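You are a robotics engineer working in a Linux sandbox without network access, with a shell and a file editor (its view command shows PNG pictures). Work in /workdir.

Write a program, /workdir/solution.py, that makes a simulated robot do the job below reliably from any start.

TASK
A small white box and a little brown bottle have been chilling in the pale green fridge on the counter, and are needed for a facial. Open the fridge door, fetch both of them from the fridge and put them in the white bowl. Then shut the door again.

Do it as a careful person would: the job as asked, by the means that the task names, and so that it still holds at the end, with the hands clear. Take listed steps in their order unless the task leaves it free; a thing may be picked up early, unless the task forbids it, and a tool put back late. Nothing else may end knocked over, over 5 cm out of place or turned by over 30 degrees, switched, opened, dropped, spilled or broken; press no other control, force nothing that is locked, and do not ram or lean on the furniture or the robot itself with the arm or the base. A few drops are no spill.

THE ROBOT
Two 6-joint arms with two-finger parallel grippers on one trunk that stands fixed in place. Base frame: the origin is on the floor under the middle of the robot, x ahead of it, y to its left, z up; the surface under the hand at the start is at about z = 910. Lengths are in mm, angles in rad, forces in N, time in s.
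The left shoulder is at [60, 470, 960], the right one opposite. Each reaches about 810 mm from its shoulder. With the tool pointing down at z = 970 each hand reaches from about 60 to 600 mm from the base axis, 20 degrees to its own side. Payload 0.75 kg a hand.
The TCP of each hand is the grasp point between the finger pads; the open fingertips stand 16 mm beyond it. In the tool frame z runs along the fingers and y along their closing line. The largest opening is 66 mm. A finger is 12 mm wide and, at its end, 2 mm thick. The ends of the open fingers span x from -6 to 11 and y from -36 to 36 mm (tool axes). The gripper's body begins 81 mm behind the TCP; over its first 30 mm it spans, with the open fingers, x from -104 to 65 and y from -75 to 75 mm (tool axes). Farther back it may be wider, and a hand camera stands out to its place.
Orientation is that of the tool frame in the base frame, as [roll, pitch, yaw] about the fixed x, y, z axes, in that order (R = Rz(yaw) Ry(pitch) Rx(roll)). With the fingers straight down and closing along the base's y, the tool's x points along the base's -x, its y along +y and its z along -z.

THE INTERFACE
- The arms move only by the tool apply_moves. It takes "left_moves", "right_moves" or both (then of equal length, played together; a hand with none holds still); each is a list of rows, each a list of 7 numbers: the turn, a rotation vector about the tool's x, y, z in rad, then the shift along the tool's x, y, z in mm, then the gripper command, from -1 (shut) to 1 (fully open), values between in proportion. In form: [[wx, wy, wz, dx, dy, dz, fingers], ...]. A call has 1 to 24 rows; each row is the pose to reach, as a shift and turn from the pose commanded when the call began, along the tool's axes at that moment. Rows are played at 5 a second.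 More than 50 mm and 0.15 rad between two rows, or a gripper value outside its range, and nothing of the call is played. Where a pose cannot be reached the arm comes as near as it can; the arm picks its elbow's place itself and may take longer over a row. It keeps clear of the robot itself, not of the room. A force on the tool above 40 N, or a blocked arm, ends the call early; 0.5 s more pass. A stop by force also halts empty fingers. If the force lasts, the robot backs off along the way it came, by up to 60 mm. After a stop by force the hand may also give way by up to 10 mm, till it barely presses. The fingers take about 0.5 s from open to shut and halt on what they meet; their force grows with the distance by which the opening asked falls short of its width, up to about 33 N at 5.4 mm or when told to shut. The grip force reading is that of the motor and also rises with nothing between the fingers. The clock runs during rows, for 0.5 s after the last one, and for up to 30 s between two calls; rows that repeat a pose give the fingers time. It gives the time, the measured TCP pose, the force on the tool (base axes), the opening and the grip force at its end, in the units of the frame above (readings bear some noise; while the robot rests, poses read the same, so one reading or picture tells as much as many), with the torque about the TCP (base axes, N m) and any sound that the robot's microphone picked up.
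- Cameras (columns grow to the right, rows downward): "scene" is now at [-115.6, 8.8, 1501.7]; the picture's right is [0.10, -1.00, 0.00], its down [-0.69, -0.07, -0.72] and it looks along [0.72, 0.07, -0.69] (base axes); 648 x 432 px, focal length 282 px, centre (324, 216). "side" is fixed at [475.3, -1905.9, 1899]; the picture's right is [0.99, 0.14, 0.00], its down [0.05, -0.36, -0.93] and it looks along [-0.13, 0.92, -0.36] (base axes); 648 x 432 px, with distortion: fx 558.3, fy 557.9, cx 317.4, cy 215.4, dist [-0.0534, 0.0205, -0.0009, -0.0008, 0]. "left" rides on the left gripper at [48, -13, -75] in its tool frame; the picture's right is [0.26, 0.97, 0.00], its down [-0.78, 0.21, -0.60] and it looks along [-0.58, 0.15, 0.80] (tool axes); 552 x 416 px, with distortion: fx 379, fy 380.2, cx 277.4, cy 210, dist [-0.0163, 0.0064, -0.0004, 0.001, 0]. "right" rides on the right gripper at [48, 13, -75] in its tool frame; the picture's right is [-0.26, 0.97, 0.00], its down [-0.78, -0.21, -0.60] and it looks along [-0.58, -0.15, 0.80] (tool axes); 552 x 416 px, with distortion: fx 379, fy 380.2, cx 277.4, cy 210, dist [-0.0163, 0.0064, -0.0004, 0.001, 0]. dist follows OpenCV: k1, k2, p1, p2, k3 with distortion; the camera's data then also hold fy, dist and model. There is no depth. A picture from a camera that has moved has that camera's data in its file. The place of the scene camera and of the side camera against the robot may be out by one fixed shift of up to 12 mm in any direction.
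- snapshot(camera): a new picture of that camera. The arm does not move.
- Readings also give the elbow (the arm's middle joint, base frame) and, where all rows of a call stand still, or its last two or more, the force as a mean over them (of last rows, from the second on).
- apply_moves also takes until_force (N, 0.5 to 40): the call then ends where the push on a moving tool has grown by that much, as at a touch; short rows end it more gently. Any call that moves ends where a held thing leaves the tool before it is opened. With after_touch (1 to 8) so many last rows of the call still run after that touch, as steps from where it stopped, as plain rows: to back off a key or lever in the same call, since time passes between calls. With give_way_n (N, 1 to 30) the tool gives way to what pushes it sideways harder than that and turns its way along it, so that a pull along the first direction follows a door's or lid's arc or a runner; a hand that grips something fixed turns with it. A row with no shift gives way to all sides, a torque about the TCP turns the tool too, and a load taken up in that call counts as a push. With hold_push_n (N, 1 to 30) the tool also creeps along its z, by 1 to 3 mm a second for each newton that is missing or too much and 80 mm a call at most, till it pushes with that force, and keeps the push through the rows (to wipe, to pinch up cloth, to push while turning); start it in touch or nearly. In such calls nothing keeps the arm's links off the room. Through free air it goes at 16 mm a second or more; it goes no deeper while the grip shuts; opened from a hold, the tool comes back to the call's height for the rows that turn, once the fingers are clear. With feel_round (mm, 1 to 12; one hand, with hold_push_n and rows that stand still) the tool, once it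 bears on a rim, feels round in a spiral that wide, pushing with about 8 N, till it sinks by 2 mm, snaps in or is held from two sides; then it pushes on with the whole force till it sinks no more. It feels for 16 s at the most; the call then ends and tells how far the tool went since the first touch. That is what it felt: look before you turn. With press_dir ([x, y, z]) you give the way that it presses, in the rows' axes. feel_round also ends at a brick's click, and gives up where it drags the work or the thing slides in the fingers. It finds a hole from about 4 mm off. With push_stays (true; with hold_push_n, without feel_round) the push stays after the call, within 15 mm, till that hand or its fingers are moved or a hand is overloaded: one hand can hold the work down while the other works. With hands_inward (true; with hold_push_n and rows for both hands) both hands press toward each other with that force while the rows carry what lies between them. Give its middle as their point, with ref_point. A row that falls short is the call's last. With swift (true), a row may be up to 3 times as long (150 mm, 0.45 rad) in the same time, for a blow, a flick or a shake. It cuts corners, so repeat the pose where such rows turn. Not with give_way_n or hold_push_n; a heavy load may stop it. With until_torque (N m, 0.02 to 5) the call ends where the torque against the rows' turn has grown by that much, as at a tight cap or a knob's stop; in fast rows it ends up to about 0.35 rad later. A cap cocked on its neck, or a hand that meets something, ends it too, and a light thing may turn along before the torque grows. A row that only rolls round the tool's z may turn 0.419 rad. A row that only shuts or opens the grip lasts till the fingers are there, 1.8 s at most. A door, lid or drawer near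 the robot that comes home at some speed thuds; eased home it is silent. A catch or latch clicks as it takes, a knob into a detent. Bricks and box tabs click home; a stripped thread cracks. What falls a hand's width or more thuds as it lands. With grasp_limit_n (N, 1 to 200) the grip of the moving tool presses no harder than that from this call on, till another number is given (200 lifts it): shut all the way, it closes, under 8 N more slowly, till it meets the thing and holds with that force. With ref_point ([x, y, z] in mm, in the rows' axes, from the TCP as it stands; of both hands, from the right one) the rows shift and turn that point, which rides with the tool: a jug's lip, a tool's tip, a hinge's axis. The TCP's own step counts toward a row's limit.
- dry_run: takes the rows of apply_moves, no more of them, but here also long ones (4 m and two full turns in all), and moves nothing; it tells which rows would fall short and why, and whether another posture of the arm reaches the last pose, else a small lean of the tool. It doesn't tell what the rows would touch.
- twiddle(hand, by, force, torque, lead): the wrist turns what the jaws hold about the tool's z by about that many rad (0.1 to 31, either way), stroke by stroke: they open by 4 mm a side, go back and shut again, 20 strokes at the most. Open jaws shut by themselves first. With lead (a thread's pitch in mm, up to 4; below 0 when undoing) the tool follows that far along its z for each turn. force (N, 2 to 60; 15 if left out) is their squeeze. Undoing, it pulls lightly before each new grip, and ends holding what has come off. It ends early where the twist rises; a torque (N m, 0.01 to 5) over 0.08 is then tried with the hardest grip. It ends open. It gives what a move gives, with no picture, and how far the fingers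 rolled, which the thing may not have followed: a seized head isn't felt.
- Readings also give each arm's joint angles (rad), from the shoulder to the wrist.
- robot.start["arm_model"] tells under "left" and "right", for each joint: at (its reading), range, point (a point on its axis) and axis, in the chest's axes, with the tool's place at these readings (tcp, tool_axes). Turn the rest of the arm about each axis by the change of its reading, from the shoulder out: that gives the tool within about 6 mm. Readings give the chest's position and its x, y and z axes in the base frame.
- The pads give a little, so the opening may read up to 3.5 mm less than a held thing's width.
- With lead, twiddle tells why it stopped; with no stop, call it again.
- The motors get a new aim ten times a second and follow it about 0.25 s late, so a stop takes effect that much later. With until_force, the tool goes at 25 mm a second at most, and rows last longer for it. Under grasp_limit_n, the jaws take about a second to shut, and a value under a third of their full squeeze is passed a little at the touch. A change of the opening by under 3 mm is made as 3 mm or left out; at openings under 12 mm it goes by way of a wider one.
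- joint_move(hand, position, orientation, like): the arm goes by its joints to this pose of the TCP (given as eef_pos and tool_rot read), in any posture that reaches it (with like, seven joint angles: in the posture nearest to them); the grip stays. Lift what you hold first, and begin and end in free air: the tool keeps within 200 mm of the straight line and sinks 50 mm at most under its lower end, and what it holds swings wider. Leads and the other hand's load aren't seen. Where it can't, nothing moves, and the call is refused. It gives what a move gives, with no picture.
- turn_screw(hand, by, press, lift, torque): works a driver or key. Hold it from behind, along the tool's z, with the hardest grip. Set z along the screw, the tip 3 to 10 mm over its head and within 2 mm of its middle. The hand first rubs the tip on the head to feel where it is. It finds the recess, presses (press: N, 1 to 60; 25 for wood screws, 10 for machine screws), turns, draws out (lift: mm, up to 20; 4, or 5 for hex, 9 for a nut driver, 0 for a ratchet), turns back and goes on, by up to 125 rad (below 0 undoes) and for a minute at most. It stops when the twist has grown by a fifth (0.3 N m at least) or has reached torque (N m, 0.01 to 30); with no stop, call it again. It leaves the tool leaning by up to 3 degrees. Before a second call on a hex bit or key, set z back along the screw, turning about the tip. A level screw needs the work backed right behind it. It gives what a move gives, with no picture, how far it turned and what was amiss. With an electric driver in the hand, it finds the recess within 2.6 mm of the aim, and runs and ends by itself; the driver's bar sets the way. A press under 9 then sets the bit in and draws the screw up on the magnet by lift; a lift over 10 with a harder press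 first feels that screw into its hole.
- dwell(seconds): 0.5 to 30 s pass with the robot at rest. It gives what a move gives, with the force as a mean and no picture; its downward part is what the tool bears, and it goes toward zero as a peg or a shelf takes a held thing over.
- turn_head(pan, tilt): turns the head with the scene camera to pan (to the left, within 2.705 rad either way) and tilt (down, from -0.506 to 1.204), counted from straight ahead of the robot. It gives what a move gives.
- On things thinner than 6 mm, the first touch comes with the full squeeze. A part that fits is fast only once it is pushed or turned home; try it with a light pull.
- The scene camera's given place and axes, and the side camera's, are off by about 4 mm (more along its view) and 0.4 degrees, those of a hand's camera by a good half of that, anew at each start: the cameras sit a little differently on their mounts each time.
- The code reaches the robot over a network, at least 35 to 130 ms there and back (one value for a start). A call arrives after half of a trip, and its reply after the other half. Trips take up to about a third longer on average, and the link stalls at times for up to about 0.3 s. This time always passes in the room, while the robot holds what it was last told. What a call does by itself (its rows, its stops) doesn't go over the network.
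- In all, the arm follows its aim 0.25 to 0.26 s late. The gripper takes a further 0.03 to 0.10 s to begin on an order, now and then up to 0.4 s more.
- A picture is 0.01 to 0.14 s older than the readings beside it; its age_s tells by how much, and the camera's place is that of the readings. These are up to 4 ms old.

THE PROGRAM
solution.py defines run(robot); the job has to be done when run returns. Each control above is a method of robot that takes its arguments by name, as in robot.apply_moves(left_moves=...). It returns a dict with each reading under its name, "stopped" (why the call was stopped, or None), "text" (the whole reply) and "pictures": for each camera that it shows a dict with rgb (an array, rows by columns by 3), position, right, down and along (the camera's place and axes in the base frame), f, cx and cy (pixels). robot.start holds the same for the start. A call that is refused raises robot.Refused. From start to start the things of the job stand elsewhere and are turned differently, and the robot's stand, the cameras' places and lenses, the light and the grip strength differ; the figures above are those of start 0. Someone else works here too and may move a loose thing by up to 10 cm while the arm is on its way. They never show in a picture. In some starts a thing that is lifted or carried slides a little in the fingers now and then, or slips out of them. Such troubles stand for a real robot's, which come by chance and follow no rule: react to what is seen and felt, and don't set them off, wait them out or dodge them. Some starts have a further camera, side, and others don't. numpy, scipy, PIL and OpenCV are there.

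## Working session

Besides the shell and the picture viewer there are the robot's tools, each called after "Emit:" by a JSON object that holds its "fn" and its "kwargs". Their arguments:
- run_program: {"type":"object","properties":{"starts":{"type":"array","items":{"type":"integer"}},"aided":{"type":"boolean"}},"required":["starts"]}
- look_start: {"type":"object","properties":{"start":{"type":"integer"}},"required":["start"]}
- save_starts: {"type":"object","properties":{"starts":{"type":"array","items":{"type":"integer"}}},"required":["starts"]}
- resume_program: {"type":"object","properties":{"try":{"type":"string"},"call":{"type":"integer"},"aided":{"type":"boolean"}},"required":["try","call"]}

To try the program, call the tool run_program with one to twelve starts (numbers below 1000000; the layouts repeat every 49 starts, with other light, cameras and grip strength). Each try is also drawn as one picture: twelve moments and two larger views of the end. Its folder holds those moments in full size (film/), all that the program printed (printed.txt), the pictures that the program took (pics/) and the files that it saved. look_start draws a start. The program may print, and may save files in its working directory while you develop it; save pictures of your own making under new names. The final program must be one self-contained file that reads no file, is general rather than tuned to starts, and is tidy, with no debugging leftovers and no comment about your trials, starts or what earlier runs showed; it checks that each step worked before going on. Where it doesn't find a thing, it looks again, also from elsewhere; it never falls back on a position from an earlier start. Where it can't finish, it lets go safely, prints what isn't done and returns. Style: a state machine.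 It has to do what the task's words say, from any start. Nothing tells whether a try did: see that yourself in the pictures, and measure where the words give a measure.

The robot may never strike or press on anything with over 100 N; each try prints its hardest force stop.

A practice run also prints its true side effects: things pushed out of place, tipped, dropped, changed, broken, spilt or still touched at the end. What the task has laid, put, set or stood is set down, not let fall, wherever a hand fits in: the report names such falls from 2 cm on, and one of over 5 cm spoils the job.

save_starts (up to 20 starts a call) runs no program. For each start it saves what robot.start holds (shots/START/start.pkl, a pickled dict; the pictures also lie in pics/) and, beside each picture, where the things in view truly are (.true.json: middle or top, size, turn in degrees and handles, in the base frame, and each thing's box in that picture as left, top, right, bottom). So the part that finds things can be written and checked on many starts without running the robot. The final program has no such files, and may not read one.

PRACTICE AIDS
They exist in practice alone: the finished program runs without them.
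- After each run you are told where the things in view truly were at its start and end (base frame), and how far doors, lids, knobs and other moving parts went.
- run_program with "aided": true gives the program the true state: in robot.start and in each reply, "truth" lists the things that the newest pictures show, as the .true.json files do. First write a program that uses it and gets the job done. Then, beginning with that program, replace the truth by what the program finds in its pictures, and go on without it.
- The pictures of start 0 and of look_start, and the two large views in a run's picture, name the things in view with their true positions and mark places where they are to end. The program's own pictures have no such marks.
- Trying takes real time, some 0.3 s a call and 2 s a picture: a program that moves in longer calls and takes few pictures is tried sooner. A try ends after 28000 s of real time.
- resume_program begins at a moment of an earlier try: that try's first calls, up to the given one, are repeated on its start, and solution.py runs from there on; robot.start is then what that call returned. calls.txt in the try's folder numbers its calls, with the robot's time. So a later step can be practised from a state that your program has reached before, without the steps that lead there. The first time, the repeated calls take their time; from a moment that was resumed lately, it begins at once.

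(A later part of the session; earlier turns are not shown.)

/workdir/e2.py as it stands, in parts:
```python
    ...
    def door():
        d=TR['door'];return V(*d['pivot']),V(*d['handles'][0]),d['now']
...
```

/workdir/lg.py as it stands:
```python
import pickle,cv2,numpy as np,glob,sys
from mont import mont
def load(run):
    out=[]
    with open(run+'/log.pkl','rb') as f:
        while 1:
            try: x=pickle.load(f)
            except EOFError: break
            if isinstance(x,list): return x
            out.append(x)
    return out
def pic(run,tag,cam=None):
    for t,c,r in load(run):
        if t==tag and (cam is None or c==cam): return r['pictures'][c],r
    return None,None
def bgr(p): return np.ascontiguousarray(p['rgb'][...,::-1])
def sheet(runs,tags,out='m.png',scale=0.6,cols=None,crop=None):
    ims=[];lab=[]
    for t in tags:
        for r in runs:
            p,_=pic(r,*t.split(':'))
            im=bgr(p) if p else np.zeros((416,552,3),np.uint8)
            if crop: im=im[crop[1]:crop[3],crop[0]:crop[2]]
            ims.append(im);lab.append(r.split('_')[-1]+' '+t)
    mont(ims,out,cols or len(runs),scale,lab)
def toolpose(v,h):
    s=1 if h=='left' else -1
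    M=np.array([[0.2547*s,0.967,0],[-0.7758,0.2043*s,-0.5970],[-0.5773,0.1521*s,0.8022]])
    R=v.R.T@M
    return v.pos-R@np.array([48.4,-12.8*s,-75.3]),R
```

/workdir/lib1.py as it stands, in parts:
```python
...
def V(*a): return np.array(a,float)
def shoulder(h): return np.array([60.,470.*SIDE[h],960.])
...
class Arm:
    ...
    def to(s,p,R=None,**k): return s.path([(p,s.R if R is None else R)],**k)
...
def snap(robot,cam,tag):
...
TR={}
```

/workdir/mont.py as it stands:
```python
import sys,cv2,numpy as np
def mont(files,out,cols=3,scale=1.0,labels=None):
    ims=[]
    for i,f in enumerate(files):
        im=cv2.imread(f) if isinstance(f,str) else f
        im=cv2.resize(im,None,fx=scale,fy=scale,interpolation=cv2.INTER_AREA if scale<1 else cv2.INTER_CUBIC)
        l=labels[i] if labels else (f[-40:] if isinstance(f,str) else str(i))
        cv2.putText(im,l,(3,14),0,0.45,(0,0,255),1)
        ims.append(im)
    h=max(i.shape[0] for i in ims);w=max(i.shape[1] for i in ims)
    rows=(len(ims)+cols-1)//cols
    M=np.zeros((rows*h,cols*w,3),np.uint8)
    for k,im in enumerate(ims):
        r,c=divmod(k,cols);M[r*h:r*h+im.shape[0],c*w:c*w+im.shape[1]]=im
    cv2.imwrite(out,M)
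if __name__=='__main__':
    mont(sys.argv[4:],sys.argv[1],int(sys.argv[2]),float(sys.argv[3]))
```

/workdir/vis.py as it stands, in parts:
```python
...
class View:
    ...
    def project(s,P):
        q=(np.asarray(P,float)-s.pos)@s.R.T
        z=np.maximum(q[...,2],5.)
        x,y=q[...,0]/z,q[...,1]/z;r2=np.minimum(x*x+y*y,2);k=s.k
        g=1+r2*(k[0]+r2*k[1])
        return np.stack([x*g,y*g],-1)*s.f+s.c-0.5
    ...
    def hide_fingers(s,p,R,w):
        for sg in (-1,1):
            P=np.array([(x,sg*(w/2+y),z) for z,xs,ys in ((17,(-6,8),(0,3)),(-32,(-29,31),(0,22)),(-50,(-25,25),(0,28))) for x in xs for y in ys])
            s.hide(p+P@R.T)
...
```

```bash
cd /workdir; cat > e4.py <<'EOF'
def st(robot,R,q0,B):
    snap(robot,'scene','after');print(*[(x['centre'][:2],x.get('yaw',x.get('now')),x.get('tilt','')) for k,x in TR.items() if k in('door','fridge')],(R.r['stopped'] or '')[:12],B@(R.mp-q0),B@R.r['right_contact_force'],R.r['right_moment'])
def run(robot):
    L=Arm(robot,'left');R=Arm(robot,'right')
    q0=R.mp.copy();R.g=-1
    w=R.mp-R.mR[:,2]*200-shoulder('right');rad=w/np.linalg.norm(w);tan=np.cross(V(0,0,1),rad);tan/=np.linalg.norm(tan);B=np.array([rad,tan,np.cross(rad,tan)])
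    R.p=q0.copy();R0=R.mR
    for k in range(1,9):
        R.to(q0+tan*8*k-rad*(2+0.4*k),R0,tag='pull')
        st(robot,R,q0,B)
        if TR['door']['now']>3 or R.r['stopped']: break
EOF
cat lib1.py e4.py > solution.py
```

```text
(no output)
```

Emit:
{"fn": "resume_program", "kwargs": {"try": "006_start15", "call": 26, "aided": true}}

```text
start 15: the program ran to its end; ended at 34 s after 16 calls; force stops 0; side effects: mini fridge door is still touched; picture: runs/012_start15/film.png
truly, at the start (base frame, mm): skincare fridge door middle [513.0, -49.0, 1070.0], turned to 0.0 degrees (shut 0.0, open 115.0); manicure soak bowl middle [378.0, 132.0, 938.0], turned 133.0 degrees; coconut oil bottle middle [480.0, 510.0, 979.0], turned -90.0 degrees; cooling globe middle [450.0, 410.0, 972.0], turned 90.0 degrees; almond oil bottle middle [480.0, 610.0, 979.0], turned -90.0 degrees; cooling globe middle [570.0, 410.0, 972.0], turned 90.0 degrees; teal wax pot middle [450.0, 730.0, 954.0], turned 90.0 degrees; skincare fridge power switch middle [580.0, -189.0, 960.0], turned to -10.0 degrees (shut -10.0, open 10.0); jade roller stone middle [600.0, 295.0, 921.0], turned to 1.6 degrees (shut 0.0, open 360.0); skincare fridge middle [670.0, -50.0, 1065.0], turned -90.0 degrees; massage oil warmer power switch middle [676.0, 555.0, 945.0], turned to -10.0 degrees (shut -10.0, open 10.0)
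truly, at the end (base frame, mm): skincare fridge door middle [504.0, -50.0, 1070.0], turned to 2.6 degrees (shut 0.0, open 115.0); manicure soak bowl middle [378.0, 132.0, 938.0], turned 133.0 degrees; skincare fridge middle [667.0, -49.0, 1065.0], turned -89.0 degrees; jade roller middle [600.0, 233.0, 918.0], turned -180.0 degrees; skincare fridge power switch middle [580.0, -189.0, 960.0], turned to -10.0 degrees (shut -10.0, open 10.0); jade roller stone middle [600.0, 295.0, 921.0], turned to 1.6 degrees (shut 0.0, open 360.0); foot balm tube middle [770.0, 32.0, 1525.0], turned -89.0 degrees; foot balm tube middle [767.0, 126.0, 1525.0], turned -89.0 degrees; foot balm tube middle [770.0, -50.0, 1525.0], turned -89.0 degrees; cooling globe middle [450.0, 410.0, 972.0], turned 90.0 degrees; salt scrub jar middle [791.0, 240.0, 1485.0], turned -91.0 degrees; cooling globe middle [570.0, 410.0, 972.0], turned 90.0 degrees; salt scrub jar middle [791.0, 353.0, 1485.0], turned -91.0 degrees
truly, parts that move: skincare fridge door turns from 0 (shut) to 115 (open) degrees: 0 at the start, 0 to 2.6 on the way, 2.6 at the end; skincare fridge power switch turns from -10 (shut) to 10 (open) degrees: -10 at the start, -10 to -10 on the way, -10 at the end; jade roller stone turns from 0 (shut) to 360 (open) degrees: 1.6 at the start, 1.6 to 1.6 on the way, 1.6 at the end; massage oil warmer power switch turns from -10 (shut) to 10 (open) degrees: -10 at the start, -10 to -10 on the way, -10 at the end
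([513.0, -49.0], 0.0, '') ([670.0, -50.0], -90.0, 0)  [-0.4  0.2  0.5] [11.3 -3.5  1. ] [-0.04, 0.06, 0.28]
([512.0, -49.0], 0.1, '') ([670.0, -50.0], -90.0, 0)  [-1.2  0.6  1.4] [ 5.4 -7.5 -0.7] [0.08, -0.07, 0.29]
([512.0, -49.0], 0.1, '') ([669.0, -50.0], -90.0, 0)  [-2.7  1.4  1.7] [  8.1 -10.2  -0.3] [0.09, -0.12, 0.32]
([511.0, -50.0], 0.1, '') ([669.0, -49.0], -89.0, 0)  [-4.   2.2  2.4] [ -0.8 -13.8   0.1] [0.14, -0.16, 0.28]
([510.0, -51.0], 0.1, '') ([668.0, -49.0], -89.0, 0)  [-5.6  3.1  3.2] [ -8.2 -15.9   2.8] [0.16, -0.12, 0.27]
([508.0, -51.0], 1.0, '') ([668.0, -49.0], -89.0, 0)  [-8.1  6.2  3.8] [-16.6 -15.2   5.6] [0.06, -0.06, 0.35]
([505.0, -51.0], 2.1, '') ([667.0, -49.0], -89.0, 0)  [-10.6  10.4   4.7] [-30.2 -14.8   9. ] [0.01, -0.09, 0.5]
([504.0, -50.0], 2.6, '') ([667.0, -49.0], -89.0, 0)  [-11.8  12.1   5.2] [-29.2 -16.4   8.8] [-0.11, -0.04, 0.48]
```

Emit:
{"fn": "resume_program", "kwargs": {"try": "006_start46", "call": 25, "aided": true}}

```text
start 46: the program ran to its end; ended at 34 s after 16 calls; force stops 0; side effects: mini fridge door is still touched; picture: runs/013_start46/film.png
truly, at the start (base frame, mm): skincare fridge door middle [463.0, -49.0, 1070.0], turned to 0.0 degrees (shut 0.0, open 115.0); manicure soak bowl middle [429.0, 246.0, 938.0], turned -179.0 degrees; skincare fridge power switch middle [530.0, -189.0, 960.0], turned to -10.0 degrees (shut -10.0, open 10.0); skincare fridge middle [620.0, -50.0, 1065.0], turned -90.0 degrees; jade roller middle [550.0, 233.0, 918.0], turned 180.0 degrees; cooling globe middle [400.0, 410.0, 972.0], turned 90.0 degrees; jade roller stone middle [550.0, 295.0, 921.0], turned to 1.6 degrees (shut 0.0, open 360.0)
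truly, at the end (base frame, mm): skincare fridge door middle [452.0, -50.0, 1070.0], turned to 3.2 degrees (shut 0.0, open 115.0); manicure soak bowl middle [429.0, 246.0, 938.0], turned -179.0 degrees; jade roller middle [550.0, 233.0, 918.0], turned 180.0 degrees; skincare fridge middle [617.0, -48.0, 1065.0], turned -89.0 degrees; skincare fridge power switch middle [530.0, -189.0, 960.0], turned to -10.0 degrees (shut -10.0, open 10.0); jade roller stone middle [550.0, 295.0, 921.0], turned to 1.6 degrees (shut 0.0, open 360.0); foot balm tube middle [720.0, 32.0, 1525.0], turned -89.0 degrees; foot balm tube middle [717.0, 125.0, 1525.0], turned -89.0 degrees; foot balm tube middle [720.0, -51.0, 1525.0], turned -89.0 degrees; salt scrub jar middle [741.0, 239.0, 1485.0], turned -91.0 degrees; cooling globe middle [400.0, 410.0, 972.0], turned 90.0 degrees; skincare fridge plug middle [834.0, 70.0, 1050.0], turned -90.0 degrees; cooling globe middle [520.0, 410.0, 972.0], turned 90.0 degrees; salt scrub jar middle [742.0, 352.0, 1485.0], turned -91.0 degrees
truly, parts that move: skincare fridge door turns from 0 (shut) to 115 (open) degrees: 0 at the start, 0 to 3.2 on the way, 3.2 at the end; skincare fridge power switch turns from -10 (shut) to 10 (open) degrees: -10 at the start, -10 to -10 on the way, -10 at the end; jade roller stone turns from 0 (shut) to 360 (open) degrees: 1.6 at the start, 1.6 to 1.6 on the way, 1.6 at the end
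([463.0, -49.0], 0.0, '') ([620.0, -50.0], -90.0, 0)  [-0.3  0.1  0.3] [12.  -4.4  2.6] [0.42, 0.69, 0.45]
([462.0, -49.0], 0.1, '') ([620.0, -50.0], -90.0, 0)  [-0.8  0.4  0.6] [ 17.6 -10.3   0.6] [0.49, 0.59, 0.43]
([462.0, -49.0], 0.1, '') ([619.0, -50.0], -90.0, 0)  [-2.3  1.4  1. ] [ 17.5 -13.3   0.1] [0.52, 0.55, 0.33]
([461.0, -50.0], 0.1, '') ([618.0, -49.0], -89.0, 0)  [-4.6  3.   1.1] [ 15.7 -15.6   0.4] [0.51, 0.39, 0.46]
([460.0, -51.0], 0.1, '') ([617.0, -49.0], -89.0, 0)  [-6.3  4.5  1.9] [ 12.6 -18.3  -1.5] [0.49, 0.36, 0.37]
([456.0, -51.0], 1.5, '') ([617.0, -48.0], -89.0, 0)  [-9.4  9.7  2.2] [ -2.5 -13.8   6.1] [0.78, -0.02, 0.75]
([454.0, -51.0], 2.5, '') ([617.0, -48.0], -89.0, 0)  [-11.5  13.1   2.6] [  1.8 -13.8   5.2] [0.6, 0.26, 0.72]
([452.0, -50.0], 3.1, '') ([617.0, -48.0], -89.0, 0)  [-13.1  15.7   2.9] [ -4.9 -17.7   5.9] [0.7, 0.18, 0.75]
```

```bash
cd /workdir; cat runs/00[456]*/log.txt | grep -v "^  snap" | sed 's/.*q \[[^]]*\]//' | sed 's/[0-9]\+/N/g' | cut -c1-420 | sort | uniq -c | sort -rn | head -20
cat > t6.py <<'EOF'
import json,glob,numpy as np
for s in range(49):
    T={}
    for f in glob.glob(f'shots/{s}/pics/*.true.json'):
        d=json.load(open(f));d=d if isinstance(d,list) else d.get('things',d)
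        for x in d: T[x['name']]=x
    if 'manicure soak bowl' not in T or 'skincare fridge door' not in T: print(s,'?');continue
    p=np.array(T['skincare fridge door']['pivot'][:2]);b=np.array(T['manicure soak bowl']['centre'][:2])
    d=b-p
    print(s,p,b,'rel',d-(170,132),'r',np.hypot(*d).round(),'a',np.degrees(np.arctan2(d[1],d[0])).round(), '|', end='\n' if s%2 else ' ')
EOF
python3 t6.py
```

```text
    255  
     82   stops so far: N, the hardest at N N
      5 box az -N N.N
      5 bottle az -N N.N
      4 offR [-N.N  N.N  N.N] N.N N.N
      4  stopped in row N (left hand): the force on the tool passed its limit at N N (the readings are from after the stop); the commanded pose is now the measured one stops so far: N, the hardest at N N stopped in row N (left hand): the force on the tool passed its limit at N N (the readings are from after the stop); the commanded pose is now the measured one
      3  stopped in row N (right hand): the force on the tool passed its limit at N N (the readings are from after the stop); the commanded pose is now the measured one stops so far: N, the hardest at N N stopped in row N (right hand): the force on the tool passed its limit at N N (the readings are from after the stop); the commanded pose is now the measured one
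      2 offR [ N.N -N.N -N. ] N.N N.N
      1 offR [N.N -N.N N.N] N.N N.N
      1 offR [N.  -N.N  N.N] N.N N.N
      1 offR [-N.N N.N N. ] N.N N.N
      1 offR [-N.N  N.   N.N] N.N N.N
      1 offR [-N.    N.N -N.N] N.N N.N
      1 offR [ N.N N.N -N.N] N.N N.N
      1 offR [ N.N N.N  N.N] N.N N.N
      1 offR [ N.N -N.N -N.N] N.N N.N
      1 offR [ N.N -N.    N. ] N.N N.N
      1 offL [-N.N N.N -N. ] N.N N.N
      1 offL [-N.N  -N.N   N.N] N.N N.N
      1 offL [-N.    N.N -N.N] N.N N.N
0 [ 450. -182.] [364. 211.] rel [-256.  261.] r 402.0 a 102.0 | 1 [ 500. -132.] [487. 298.] rel [-183.  298.] r 430.0 a 92.0 |
2 [ 450. -182.] [403. 282.] rel [-217.  332.] r 466.0 a 96.0 | 3 [ 450. -182.] [388. 195.] rel [-232.  245.] r 382.0 a 99.0 |
4 [500. -82.] [412. 376.] rel [-258.  326.] r 466.0 a 101.0 | 5 [ 450. -182.] [414. 183.] rel [-206.  233.] r 367.0 a 96.0 |
6 [ 450. -182.] [347. 194.] rel [-273.  244.] r 390.0 a 105.0 | 7 [ 450. -182.] [341. 279.] rel [-279.  329.] r 474.0 a 103.0 |
8 [550. -82.] [520. 339.] rel [-200.  289.] r 422.0 a 94.0 | 9 [ 500. -132.] [367. 246.] rel [-303.  246.] r 401.0 a 109.0 |
10 [ 450. -282.] [345. 131.] rel [-275.  281.] r 426.0 a 104.0 | 11 [ 450. -182.] [343. 292.] rel [-277.  342.] r 486.0 a 103.0 |
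12 [ 450. -182.] [350. 212.] rel [-270.  262.] r 406.0 a 104.0 | 13 [ 450. -182.] [349. 223.] rel [-271.  273.] r 417.0 a 104.0 |
14 [ 500. -182.] [420. 167.] rel [-250.  217.] r 358.0 a 103.0 | 15 [ 500. -182.] [378. 132.] rel [-292.  182.] r 337.0 a 111.0 |
16 [ 500. -132.] [454. 329.] rel [-216.  329.] r 463.0 a 96.0 | 17 [ 550. -132.] [404. 213.] rel [-316.  213.] r 375.0 a 113.0 |
18 [ 500. -132.] [384. 222.] rel [-286.  222.] r 373.0 a 108.0 | 19 [450. -82.] [385. 372.] rel [-235.  322.] r 459.0 a 98.0 |
20 [ 500. -132.] [365. 318.] rel [-305.  318.] r 470.0 a 107.0 | 21 [ 450. -182.] [428. 245.] rel [-192.  295.] r 428.0 a 93.0 |
22 [ 450. -182.] [308. 172.] rel [-312.  222.] r 381.0 a 112.0 | 23 [ 550. -132.] [403. 257.] rel [-317.  257.] r 416.0 a 111.0 |
24 [ 450. -182.] [318. 172.] rel [-302.  222.] r 378.0 a 110.0 | 25 [ 500. -132.] [438. 317.] rel [-232.  317.] r 453.0 a 98.0 |
26 [550. -82.] [487. 214.] rel [-233.  164.] r 303.0 a 102.0 | 27 [ 450. -182.] [376. 226.] rel [-244.  276.] r 415.0 a 100.0 |
28 [ 450. -182.] [296. 196.] rel [-324.  246.] r 408.0 a 112.0 | 29 [ 500. -232.] [405. 193.] rel [-265.  293.] r 435.0 a 103.0 |
30 [ 450. -182.] [323. 245.] rel [-297.  295.] r 445.0 a 107.0 | 31 [ 500. -132.] [405. 261.] rel [-265.  261.] r 404.0 a 104.0 |
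32 [ 450. -182.] [382. 193.] rel [-238.  243.] r 381.0 a 100.0 | 33 [ 500. -132.] [375. 282.] rel [-295.  282.] r 432.0 a 107.0 |
34 [ 450. -182.] [346. 208.] rel [-274.  258.] r 404.0 a 105.0 | 35 [ 450. -182.] [361. 287.] rel [-259.  337.] r 477.0 a 101.0 |
36 [550. -82.] [464. 318.] rel [-256.  268.] r 409.0 a 102.0 | 37 [ 450. -182.] [350. 259.] rel [-270.  309.] r 452.0 a 103.0 |
38 [ 500. -132.] [487. 308.] rel [-183.  308.] r 440.0 a 92.0 | 39 [ 550. -132.] [410. 309.] rel [-310.  309.] r 463.0 a 108.0 |
40 [550. -82.] [482. 227.] rel [-238.  177.] r 316.0 a 102.0 | 41 [ 450. -182.] [300. 212.] rel [-320.  262.] r 422.0 a 111.0 |
42 [ 450. -182.] [329. 162.] rel [-291.  212.] r 365.0 a 109.0 | 43 [ 450. -182.] [340. 258.] rel [-280.  308.] r 454.0 a 104.0 |
44 [ 500. -232.] [376. 141.] rel [-294.  241.] r 393.0 a 108.0 | 45 [ 450. -182.] [336. 200.] rel [-284.  250.] r 399.0 a 107.0 |
46 [ 450. -182.] [429. 246.] rel [-191.  296.] r 429.0 a 93.0 | 47 [ 500. -132.] [381. 234.] rel [-289.  234.] r 385.0 a 108.0 |
48 [550. -82.] [463. 212.] rel [-257.  162.] r 307.0 a 106.0 | 
```

```bash
cd /workdir; cat > t7.py <<'EOF'
from lg import *
from vis import *
ims=[];lab=[]
for run in ['005_start1','005_start19','005_start26','006_start10','006_start29','006_start46']:
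    for t,c,r in load('runs/'+run):
        if c=='scene' and t.startswith('open'):
            v=View(r['pictures']['scene']);T={x['name'].split()[-1]:x for x in r['truth'] if x['name'] in('skincare fridge','eye gel box','lavender oil bottle')}
            if 'box' not in T: continue
            u=v.project(np.array(T['box']['centre'])).astype(int)
            x0,y0=max(u[0]-130,0),max(u[1]-120,0)
            im=bgr(r['pictures']['scene'])[y0:y0+230,x0:x0+260];im=cv2.copyMakeBorder(im,0,230-im.shape[0],0,260-im.shape[1],0)
            ims.append(cv2.resize(im,None,fx=2,fy=2,interpolation=cv2.INTER_CUBIC));lab.append(run+t);break
mont(ims,'m.png',3,1,lab)
EOF
python3 t7.py
```

```text
(no output)
```

View /workdir/m.png

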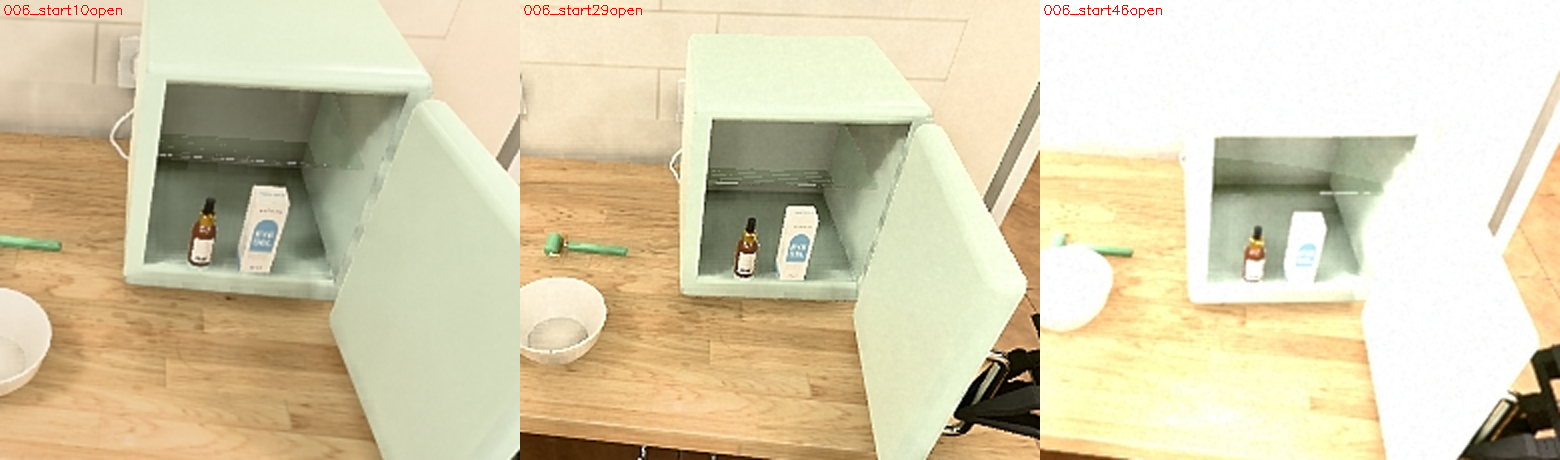

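```bash
cd /workdir; mkdir -p src; cat > src/a_head.py <<'EOF'
"""Fetch the bottle and the box from the little fridge, stand them in the bowl, shut the door.

The head camera finds things roughly; each hand then finds them again with its own camera,
because a hand truly lies some way from where its motors say it is. Lengths are in mm and
angles in degrees. Models are given in each thing's own frame, with z up from its foot.
"""
import cv2
import numpy as np
from scipy.ndimage import gaussian_filter1d
from scipy.spatial.transform import Rotation


# ---------------------------------------------------------------- geometry

def vec(*values):
    return np.array(values, float)


def unit(v):
    return v / np.linalg.norm(v)


def flat(v):
    return vec(v[0], v[1], 0)


def turn(axis, degrees):
    return Rotation.from_rotvec(np.asarray(axis, float) * np.radians(degrees)).as_matrix()


def spin(degrees):
    return turn(UP, degrees)


def bearing(v):
    return np.degrees(np.arctan2(v[1], v[0]))


def tool(heading, pitch, roll=0):
    """Tool axes for fingers that point along a heading and down from level by pitch."""
    return spin(heading) @ turn((0, 1, 0), 90 + pitch) @ spin(roll)


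def grid(*axes):
    return np.stack(np.meshgrid(*axes, indexing='ij'), -1).reshape(-1, len(axes)).astype(float)


def cuboid(low, high):
    return grid(*zip(low, high))


def rounded(low, high, radius):
    ways = np.array([unit(w) for w in grid(*[(-1, 0, 1)] * 3) if w.any()])
    corners = cuboid(np.add(low, radius), np.subtract(high, radius))
    return (corners[:, None] + radius * ways).reshape(-1, 3)


def lathe(profile, sides=24):
    a = np.linspace(0, 2 * np.pi, sides, endpoint=False)
    return np.concatenate([np.c_[r * np.cos(a), r * np.sin(a), np.full(sides, z)] for r, z in profile])


UP = vec(0, 0, 1)
LEVEL = np.eye(3)
COUNTER = 910.0

EOF
cat > src/c_arm.py <<'EOF'
# ---------------------------------------------------------------- arms

UPPER_ARM, FOREARM, HAND = np.hypot(60, 300), 300.0, 200.0
FULL_STRETCH = 604.0
WIDE = 66.0


class Arm:
    """One arm. Its poses are in its own readings: the head camera's frame plus `shift`."""

    def __init__(self, robot, side):
        self.robot, self.side = robot, side
        self.sign = 1 if side == 'left' else -1
        self.shoulder = vec(60, 470 * self.sign, 960)
        self.read(robot.start)
        self.aim, self.goal, self.goal_rot = self.pos.copy(), self.pos.copy(), self.rot.copy()
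        self.lead = vec(0, 0, 4)
        self.shift = vec(0, 0, 0)
        self.opening = WIDE

    def read(self, reply):
        self.pos = np.array(reply[self.side + '_eef_pos'], float)
        self.rot = Rotation.from_euler('xyz', reply[self.side + '_tool_rot']).as_matrix()
        self.force = np.array(reply[self.side + '_contact_force'], float)
        self.width = reply[self.side + '_grip_width']
        self.text = reply.get('text', '')

    def wrist(self, pos, rot):
        return pos - rot[:, 2] * HAND - self.shoulder

    def stretch(self, pos, rot):
        return np.linalg.norm(self.wrist(pos, rot))

    def joints(self, pos, rot):
        """Joint angles (rad) with the elbow up and the wrist bent the usual way."""
        w = self.wrist(pos, rot)
        bend = np.arccos(np.clip((w @ w - UPPER_ARM ** 2 - FOREARM ** 2) / (2 * UPPER_ARM * FOREARM), -1, 1))
        lean = np.arctan2(np.hypot(w[0], w[1]), w[2]) - np.arctan2(FOREARM * np.sin(bend), UPPER_ARM + FOREARM * np.cos(bend))
        m = (spin(bearing(w)) @ turn((0, 1, 0), np.degrees(lean + bend))).T @ rot
        crank, s = np.arctan2(60, 300), -self.sign
        return vec(s * np.radians(bearing(w)), lean - crank, 0, bend + crank, s * np.arctan2(m[1, 2], m[0, 2]),
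                   np.arccos(np.clip(m[2, 2], -1, 1)), s * np.arctan2(m[2, 1], -m[2, 0]))

    def within_reach(self, pos, rot):
        w = self.wrist(pos, rot)
        return pos - unit(w) * max(0, np.linalg.norm(w) - FULL_STRETCH)

    def follow(self, poses, step=30, opening=None, rest=0, **options):
        """Go through the poses in straight lines. False if the robot stopped on the way."""
        if opening is not None:
            self.opening = opening
        path, pos0, rot0 = [], self.aim, self.goal_rot
        for pos, rot in poses:
            pos = self.within_reach(pos + self.lead, rot)
            swing = Rotation.from_matrix(rot0.T @ rot).as_rotvec()
            n = int(max(np.linalg.norm(pos - pos0) / step, np.linalg.norm(swing) / 0.12)) + 1
            path += [(pos0 + (pos - pos0) * f, rot0 @ Rotation.from_rotvec(swing * f).as_matrix())
                     for f in np.arange(1, n + 1) / n]
            pos0, rot0 = pos, rot
        path += path[-1:] * rest
        self.goal = np.array(poses[-1][0], float)
        while path:
            part, path = path[:24], path[24:]
            axes = self.goal_rot.T
            rows = [[*Rotation.from_matrix(axes @ rot).as_rotvec().tolist(), *(axes @ (pos - self.aim)).tolist(),
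                     float(self.opening / WIDE * 2 - 1)] for pos, rot in part]
            reply = self.robot.apply_moves(**{self.side + '_moves': rows}, **options)
            self.read(reply)
            self.aim, self.goal_rot = part[-1]
            if reply['stopped']:
                self.aim, self.goal, self.goal_rot = self.pos.copy(), self.pos - self.lead, self.rot.copy()
                return False
        return True

    def move(self, pos, rot=None, **options):
        return self.follow([(pos, self.goal_rot if rot is None else rot)], **options)

    def settle(self, tolerance=2.5, tries=2):
        """Aim past the goal by as much as the soft joints fall short of it."""
        for _ in range(tries):
            miss = self.within_reach(self.goal, self.goal_rot) - self.pos
            if np.linalg.norm(miss) < tolerance:
                break
            self.lead = np.clip(self.lead + 0.8 * miss, (-9, -9, -8), (9, 9, 18))
            self.move(self.goal, rest=1)

    def grip(self, opening, **options):
        return self.move(self.goal, opening=opening, rest=1, **options)

    def jump(self, pos, rot):
        """Go to a pose in free air by the joints."""
        self.lead = vec(0, 0, 4)
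        reply = self.robot.joint_move(hand=self.side, position=(pos + self.lead).tolist(), like=self.joints(pos, rot).tolist(),
                                      orientation=Rotation.from_matrix(rot).as_euler('xyz').tolist())
        self.read(reply)
        self.aim, self.goal, self.goal_rot = pos + self.lead, pos.copy(), rot
        if reply['stopped']:
            self.aim, self.goal, self.goal_rot = self.pos.copy(), self.pos - self.lead, self.rot.copy()
        return not reply['stopped']

    def look(self):
        view = View(self.robot.snapshot(camera=self.side)['pictures'][self.side])
        view.hide_fingers(self.pos, self.rot, self.width)
        return view


EOF
cat > src/z_dev.py <<'EOF'

# ---------------------------------------------------------------- DEV ONLY
import pickle, sys
np.set_printoptions(precision=1, suppress=True, linewidth=220)
TR = {}
NAMES = {'skincare fridge door': 'door', 'skincare fridge': 'fridge', 'eye gel box': 'box', 'lavender oil bottle': 'bottle', 'manicure soak bowl': 'bowl'}
def log(*a):
    with open('log.txt', 'a') as f: print(*a, file=f)
def caller():
    f = sys._getframe(2); out = []
    while f is not None and f.f_code.co_name not in ('run', '_run'):
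        if f.f_code.co_name not in ('follow', 'move', 'call', '<lambda>', '<listcomp>'): out.append(f.f_code.co_name)
        f = f.f_back
    return '.'.join(out[::-1][-3:])
class Spy:
    def __init__(s, robot):
        s.robot = robot; s.start = robot.start; s.Refused = robot.Refused; s.n = 0; s.last = robot.start; s.job = None
    def __getattr__(s, name):
        def call(**k):
            r = getattr(s.robot, name)(**k); s.n += 1; tag = caller()
            for x in r.get('truth', []) or []:
                if x['name'] in NAMES: TR[NAMES[x['name']]] = x
            if name == 'snapshot':
                d = dict(r); d['arms'] = {h: (np.array(s.last[h + '_eef_pos']), Rotation.from_euler('xyz', s.last[h + '_tool_rot']).as_matrix(), s.last[h + '_grip_width'], s.last[h + '_joint angles']) for h in ('left', 'right')}
                d['TR'] = dict(TR); d['n'] = s.n
                with open('log.pkl', 'ab') as f: pickle.dump((tag, k['camera'], d), f)
                log(s.n, tag, 'SNAP', k['camera'], *['%s %s %s %s|' % (n, [int(c) for c in x['centre']], x.get('yaw', x.get('now')), x.get('tilt', '') or '') for n, x in TR.items()])
            else:
                s.last = r
                hs = [k['hand']] if 'hand' in k else [h for h in ('left', 'right') if h + '_moves' in k]
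                extra = [l[:160] for l in r['text'].split('\n') if not l.startswith(('left', 'right', 'chest', 'head', 'time_s', 'truth', 'stops so', 'stopped in'))]
                for h in hs:
                    a = getattr(s.job, h); p = np.array(r[h + '_eef_pos'])
                    log(s.n, tag, h[0], 't%.0f' % r['time_s'], 'at', p, 'err', p - a.goal, 'lead', a.lead, 'F', np.array(r[h + '_contact_force']), 'w', r[h + '_grip_width'], 'gf', r[h + '_finger_force'], 'q', np.round(r[h + '_joint angles'], 2).tolist(), ('STOP ' + r['stopped'][:110]) if r['stopped'] else '', *extra)
            return r
        return call
_Job = Job
class Job(_Job):
    def __init__(s, robot):
        robot.job = s
        _Job.__init__(s, robot)
_run = run
def run(robot):
    _run(Spy(robot))
EOF
```

```text
(no output)
```

```bash
cd /workdir; cat t3.py | head -60; cat t4.py | head -40; cat mont.py
```

```text
from lg import *;from vis import *
import time
np.set_printoptions(precision=1,suppress=True)
ims=[]
for s in (1,19,26,10,15,29):
  for tag,c,r in load('runs/005_start%d'%s):
    if not tag.startswith('handle'): continue
    v=View(r['pictures'][c]);tp,tR=toolpose(v,c);v.hide_fingers(tp,tR,44)
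    t=[x for x in r['truth'] if x['name'].endswith('door')][0]
    im=bgr(r['pictures'][c]);h=V(*t['handles'][0]);R=Rot.from_euler('z',t['now'],degrees=True).as_matrix();t0=time.time()
    p,R1,q,sc=close_handle(v,h,R,draw=im)
    print(s,c,tag,p-h,np.degrees(Rot.from_matrix(R1@R.T).as_rotvec()),round(q,2),round(sc,2),round(time.time()-t0,1))
    ims.append(im)
mont(ims,'m.png',6,0.58)
from kin import *
np.set_printoptions(precision=2,suppress=True,linewidth=200)
V=lambda *a:np.array(a,float)
def reach(h,p,R): return np.linalg.norm(p-R[:,2]*L3-shoulder(h))
for piv in [(450,-182),(450,-282),(450,-82),(500,-232),(500,-182),(500,-132),(500,-82),(550,-132),(550,-82)]:
    piv=V(*piv,0);h=piv+(-28,242,1050)
    for az0,p0 in [(20,20),(25,15),(30,12),(35,8),(40,5),(44,3)]:
        if reach('right',h,tool(az0,p0))<585: break
    out=[]
    for th in range(0,101,5):
        az=az0+(85-az0)*th/95;p=p0+(38-p0)*min(1,th/40)
        P=piv+rz(np.radians(th))@(h-piv);q=ik('right',P,tool(az,p));w=P-tool(az,p)[:,2]*200-shoulder('right')
        out.append(np.r_[q,np.hypot(*w[:2])])
    out=np.array(out)
    print(piv[:2],az0,p0,round(reach('right',h,tool(az0,p0))),'q5',out[:,5].min().round(2),out[:,5].max().round(2),'q1min',out[:,1].min().round(2),'dq4',abs(np.diff(out[:,4])).max().round(2),'rmin',out[:,7].min().round(),'pre q5',[ik('right',h-tool(az0,p0)[:,2]*d,tool(az0,p0))[[4,5]] for d in (0,110)])
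    t=piv+(170,132,0)+(-100,100,1228)
    print('   top',[(az,p,round(reach('left',t,tool(az,p)))) for az,p in ((-50,30),(-60,25),(-60,18),(-55,15))])
import sys,cv2,numpy as np
def mont(files,out,cols=3,scale=1.0,labels=None):
    ims=[]
    for i,f in enumerate(files):
        im=cv2.imread(f) if isinstance(f,str) else f
        im=cv2.resize(im,None,fx=scale,fy=scale,interpolation=cv2.INTER_AREA if scale<1 else cv2.INTER_CUBIC)
        l=labels[i] if labels else (f[-40:] if isinstance(f,str) else str(i))
        cv2.putText(im,l,(3,14),0,0.45,(0,0,255),1)
        ims.append(im)
    h=max(i.shape[0] for i in ims);w=max(i.shape[1] for i in ims)
    rows=(len(ims)+cols-1)//cols
    M=np.zeros((rows*h,cols*w,3),np.uint8)
    for k,im in enumerate(ims):
        r,c=divmod(k,cols);M[r*h:r*h+im.shape[0],c*w:c*w+im.shape[1]]=im
    cv2.imwrite(out,M)
if __name__=='__main__':
    mont(sys.argv[4:],sys.argv[1],int(sys.argv[2]),float(sys.argv[3]))
```

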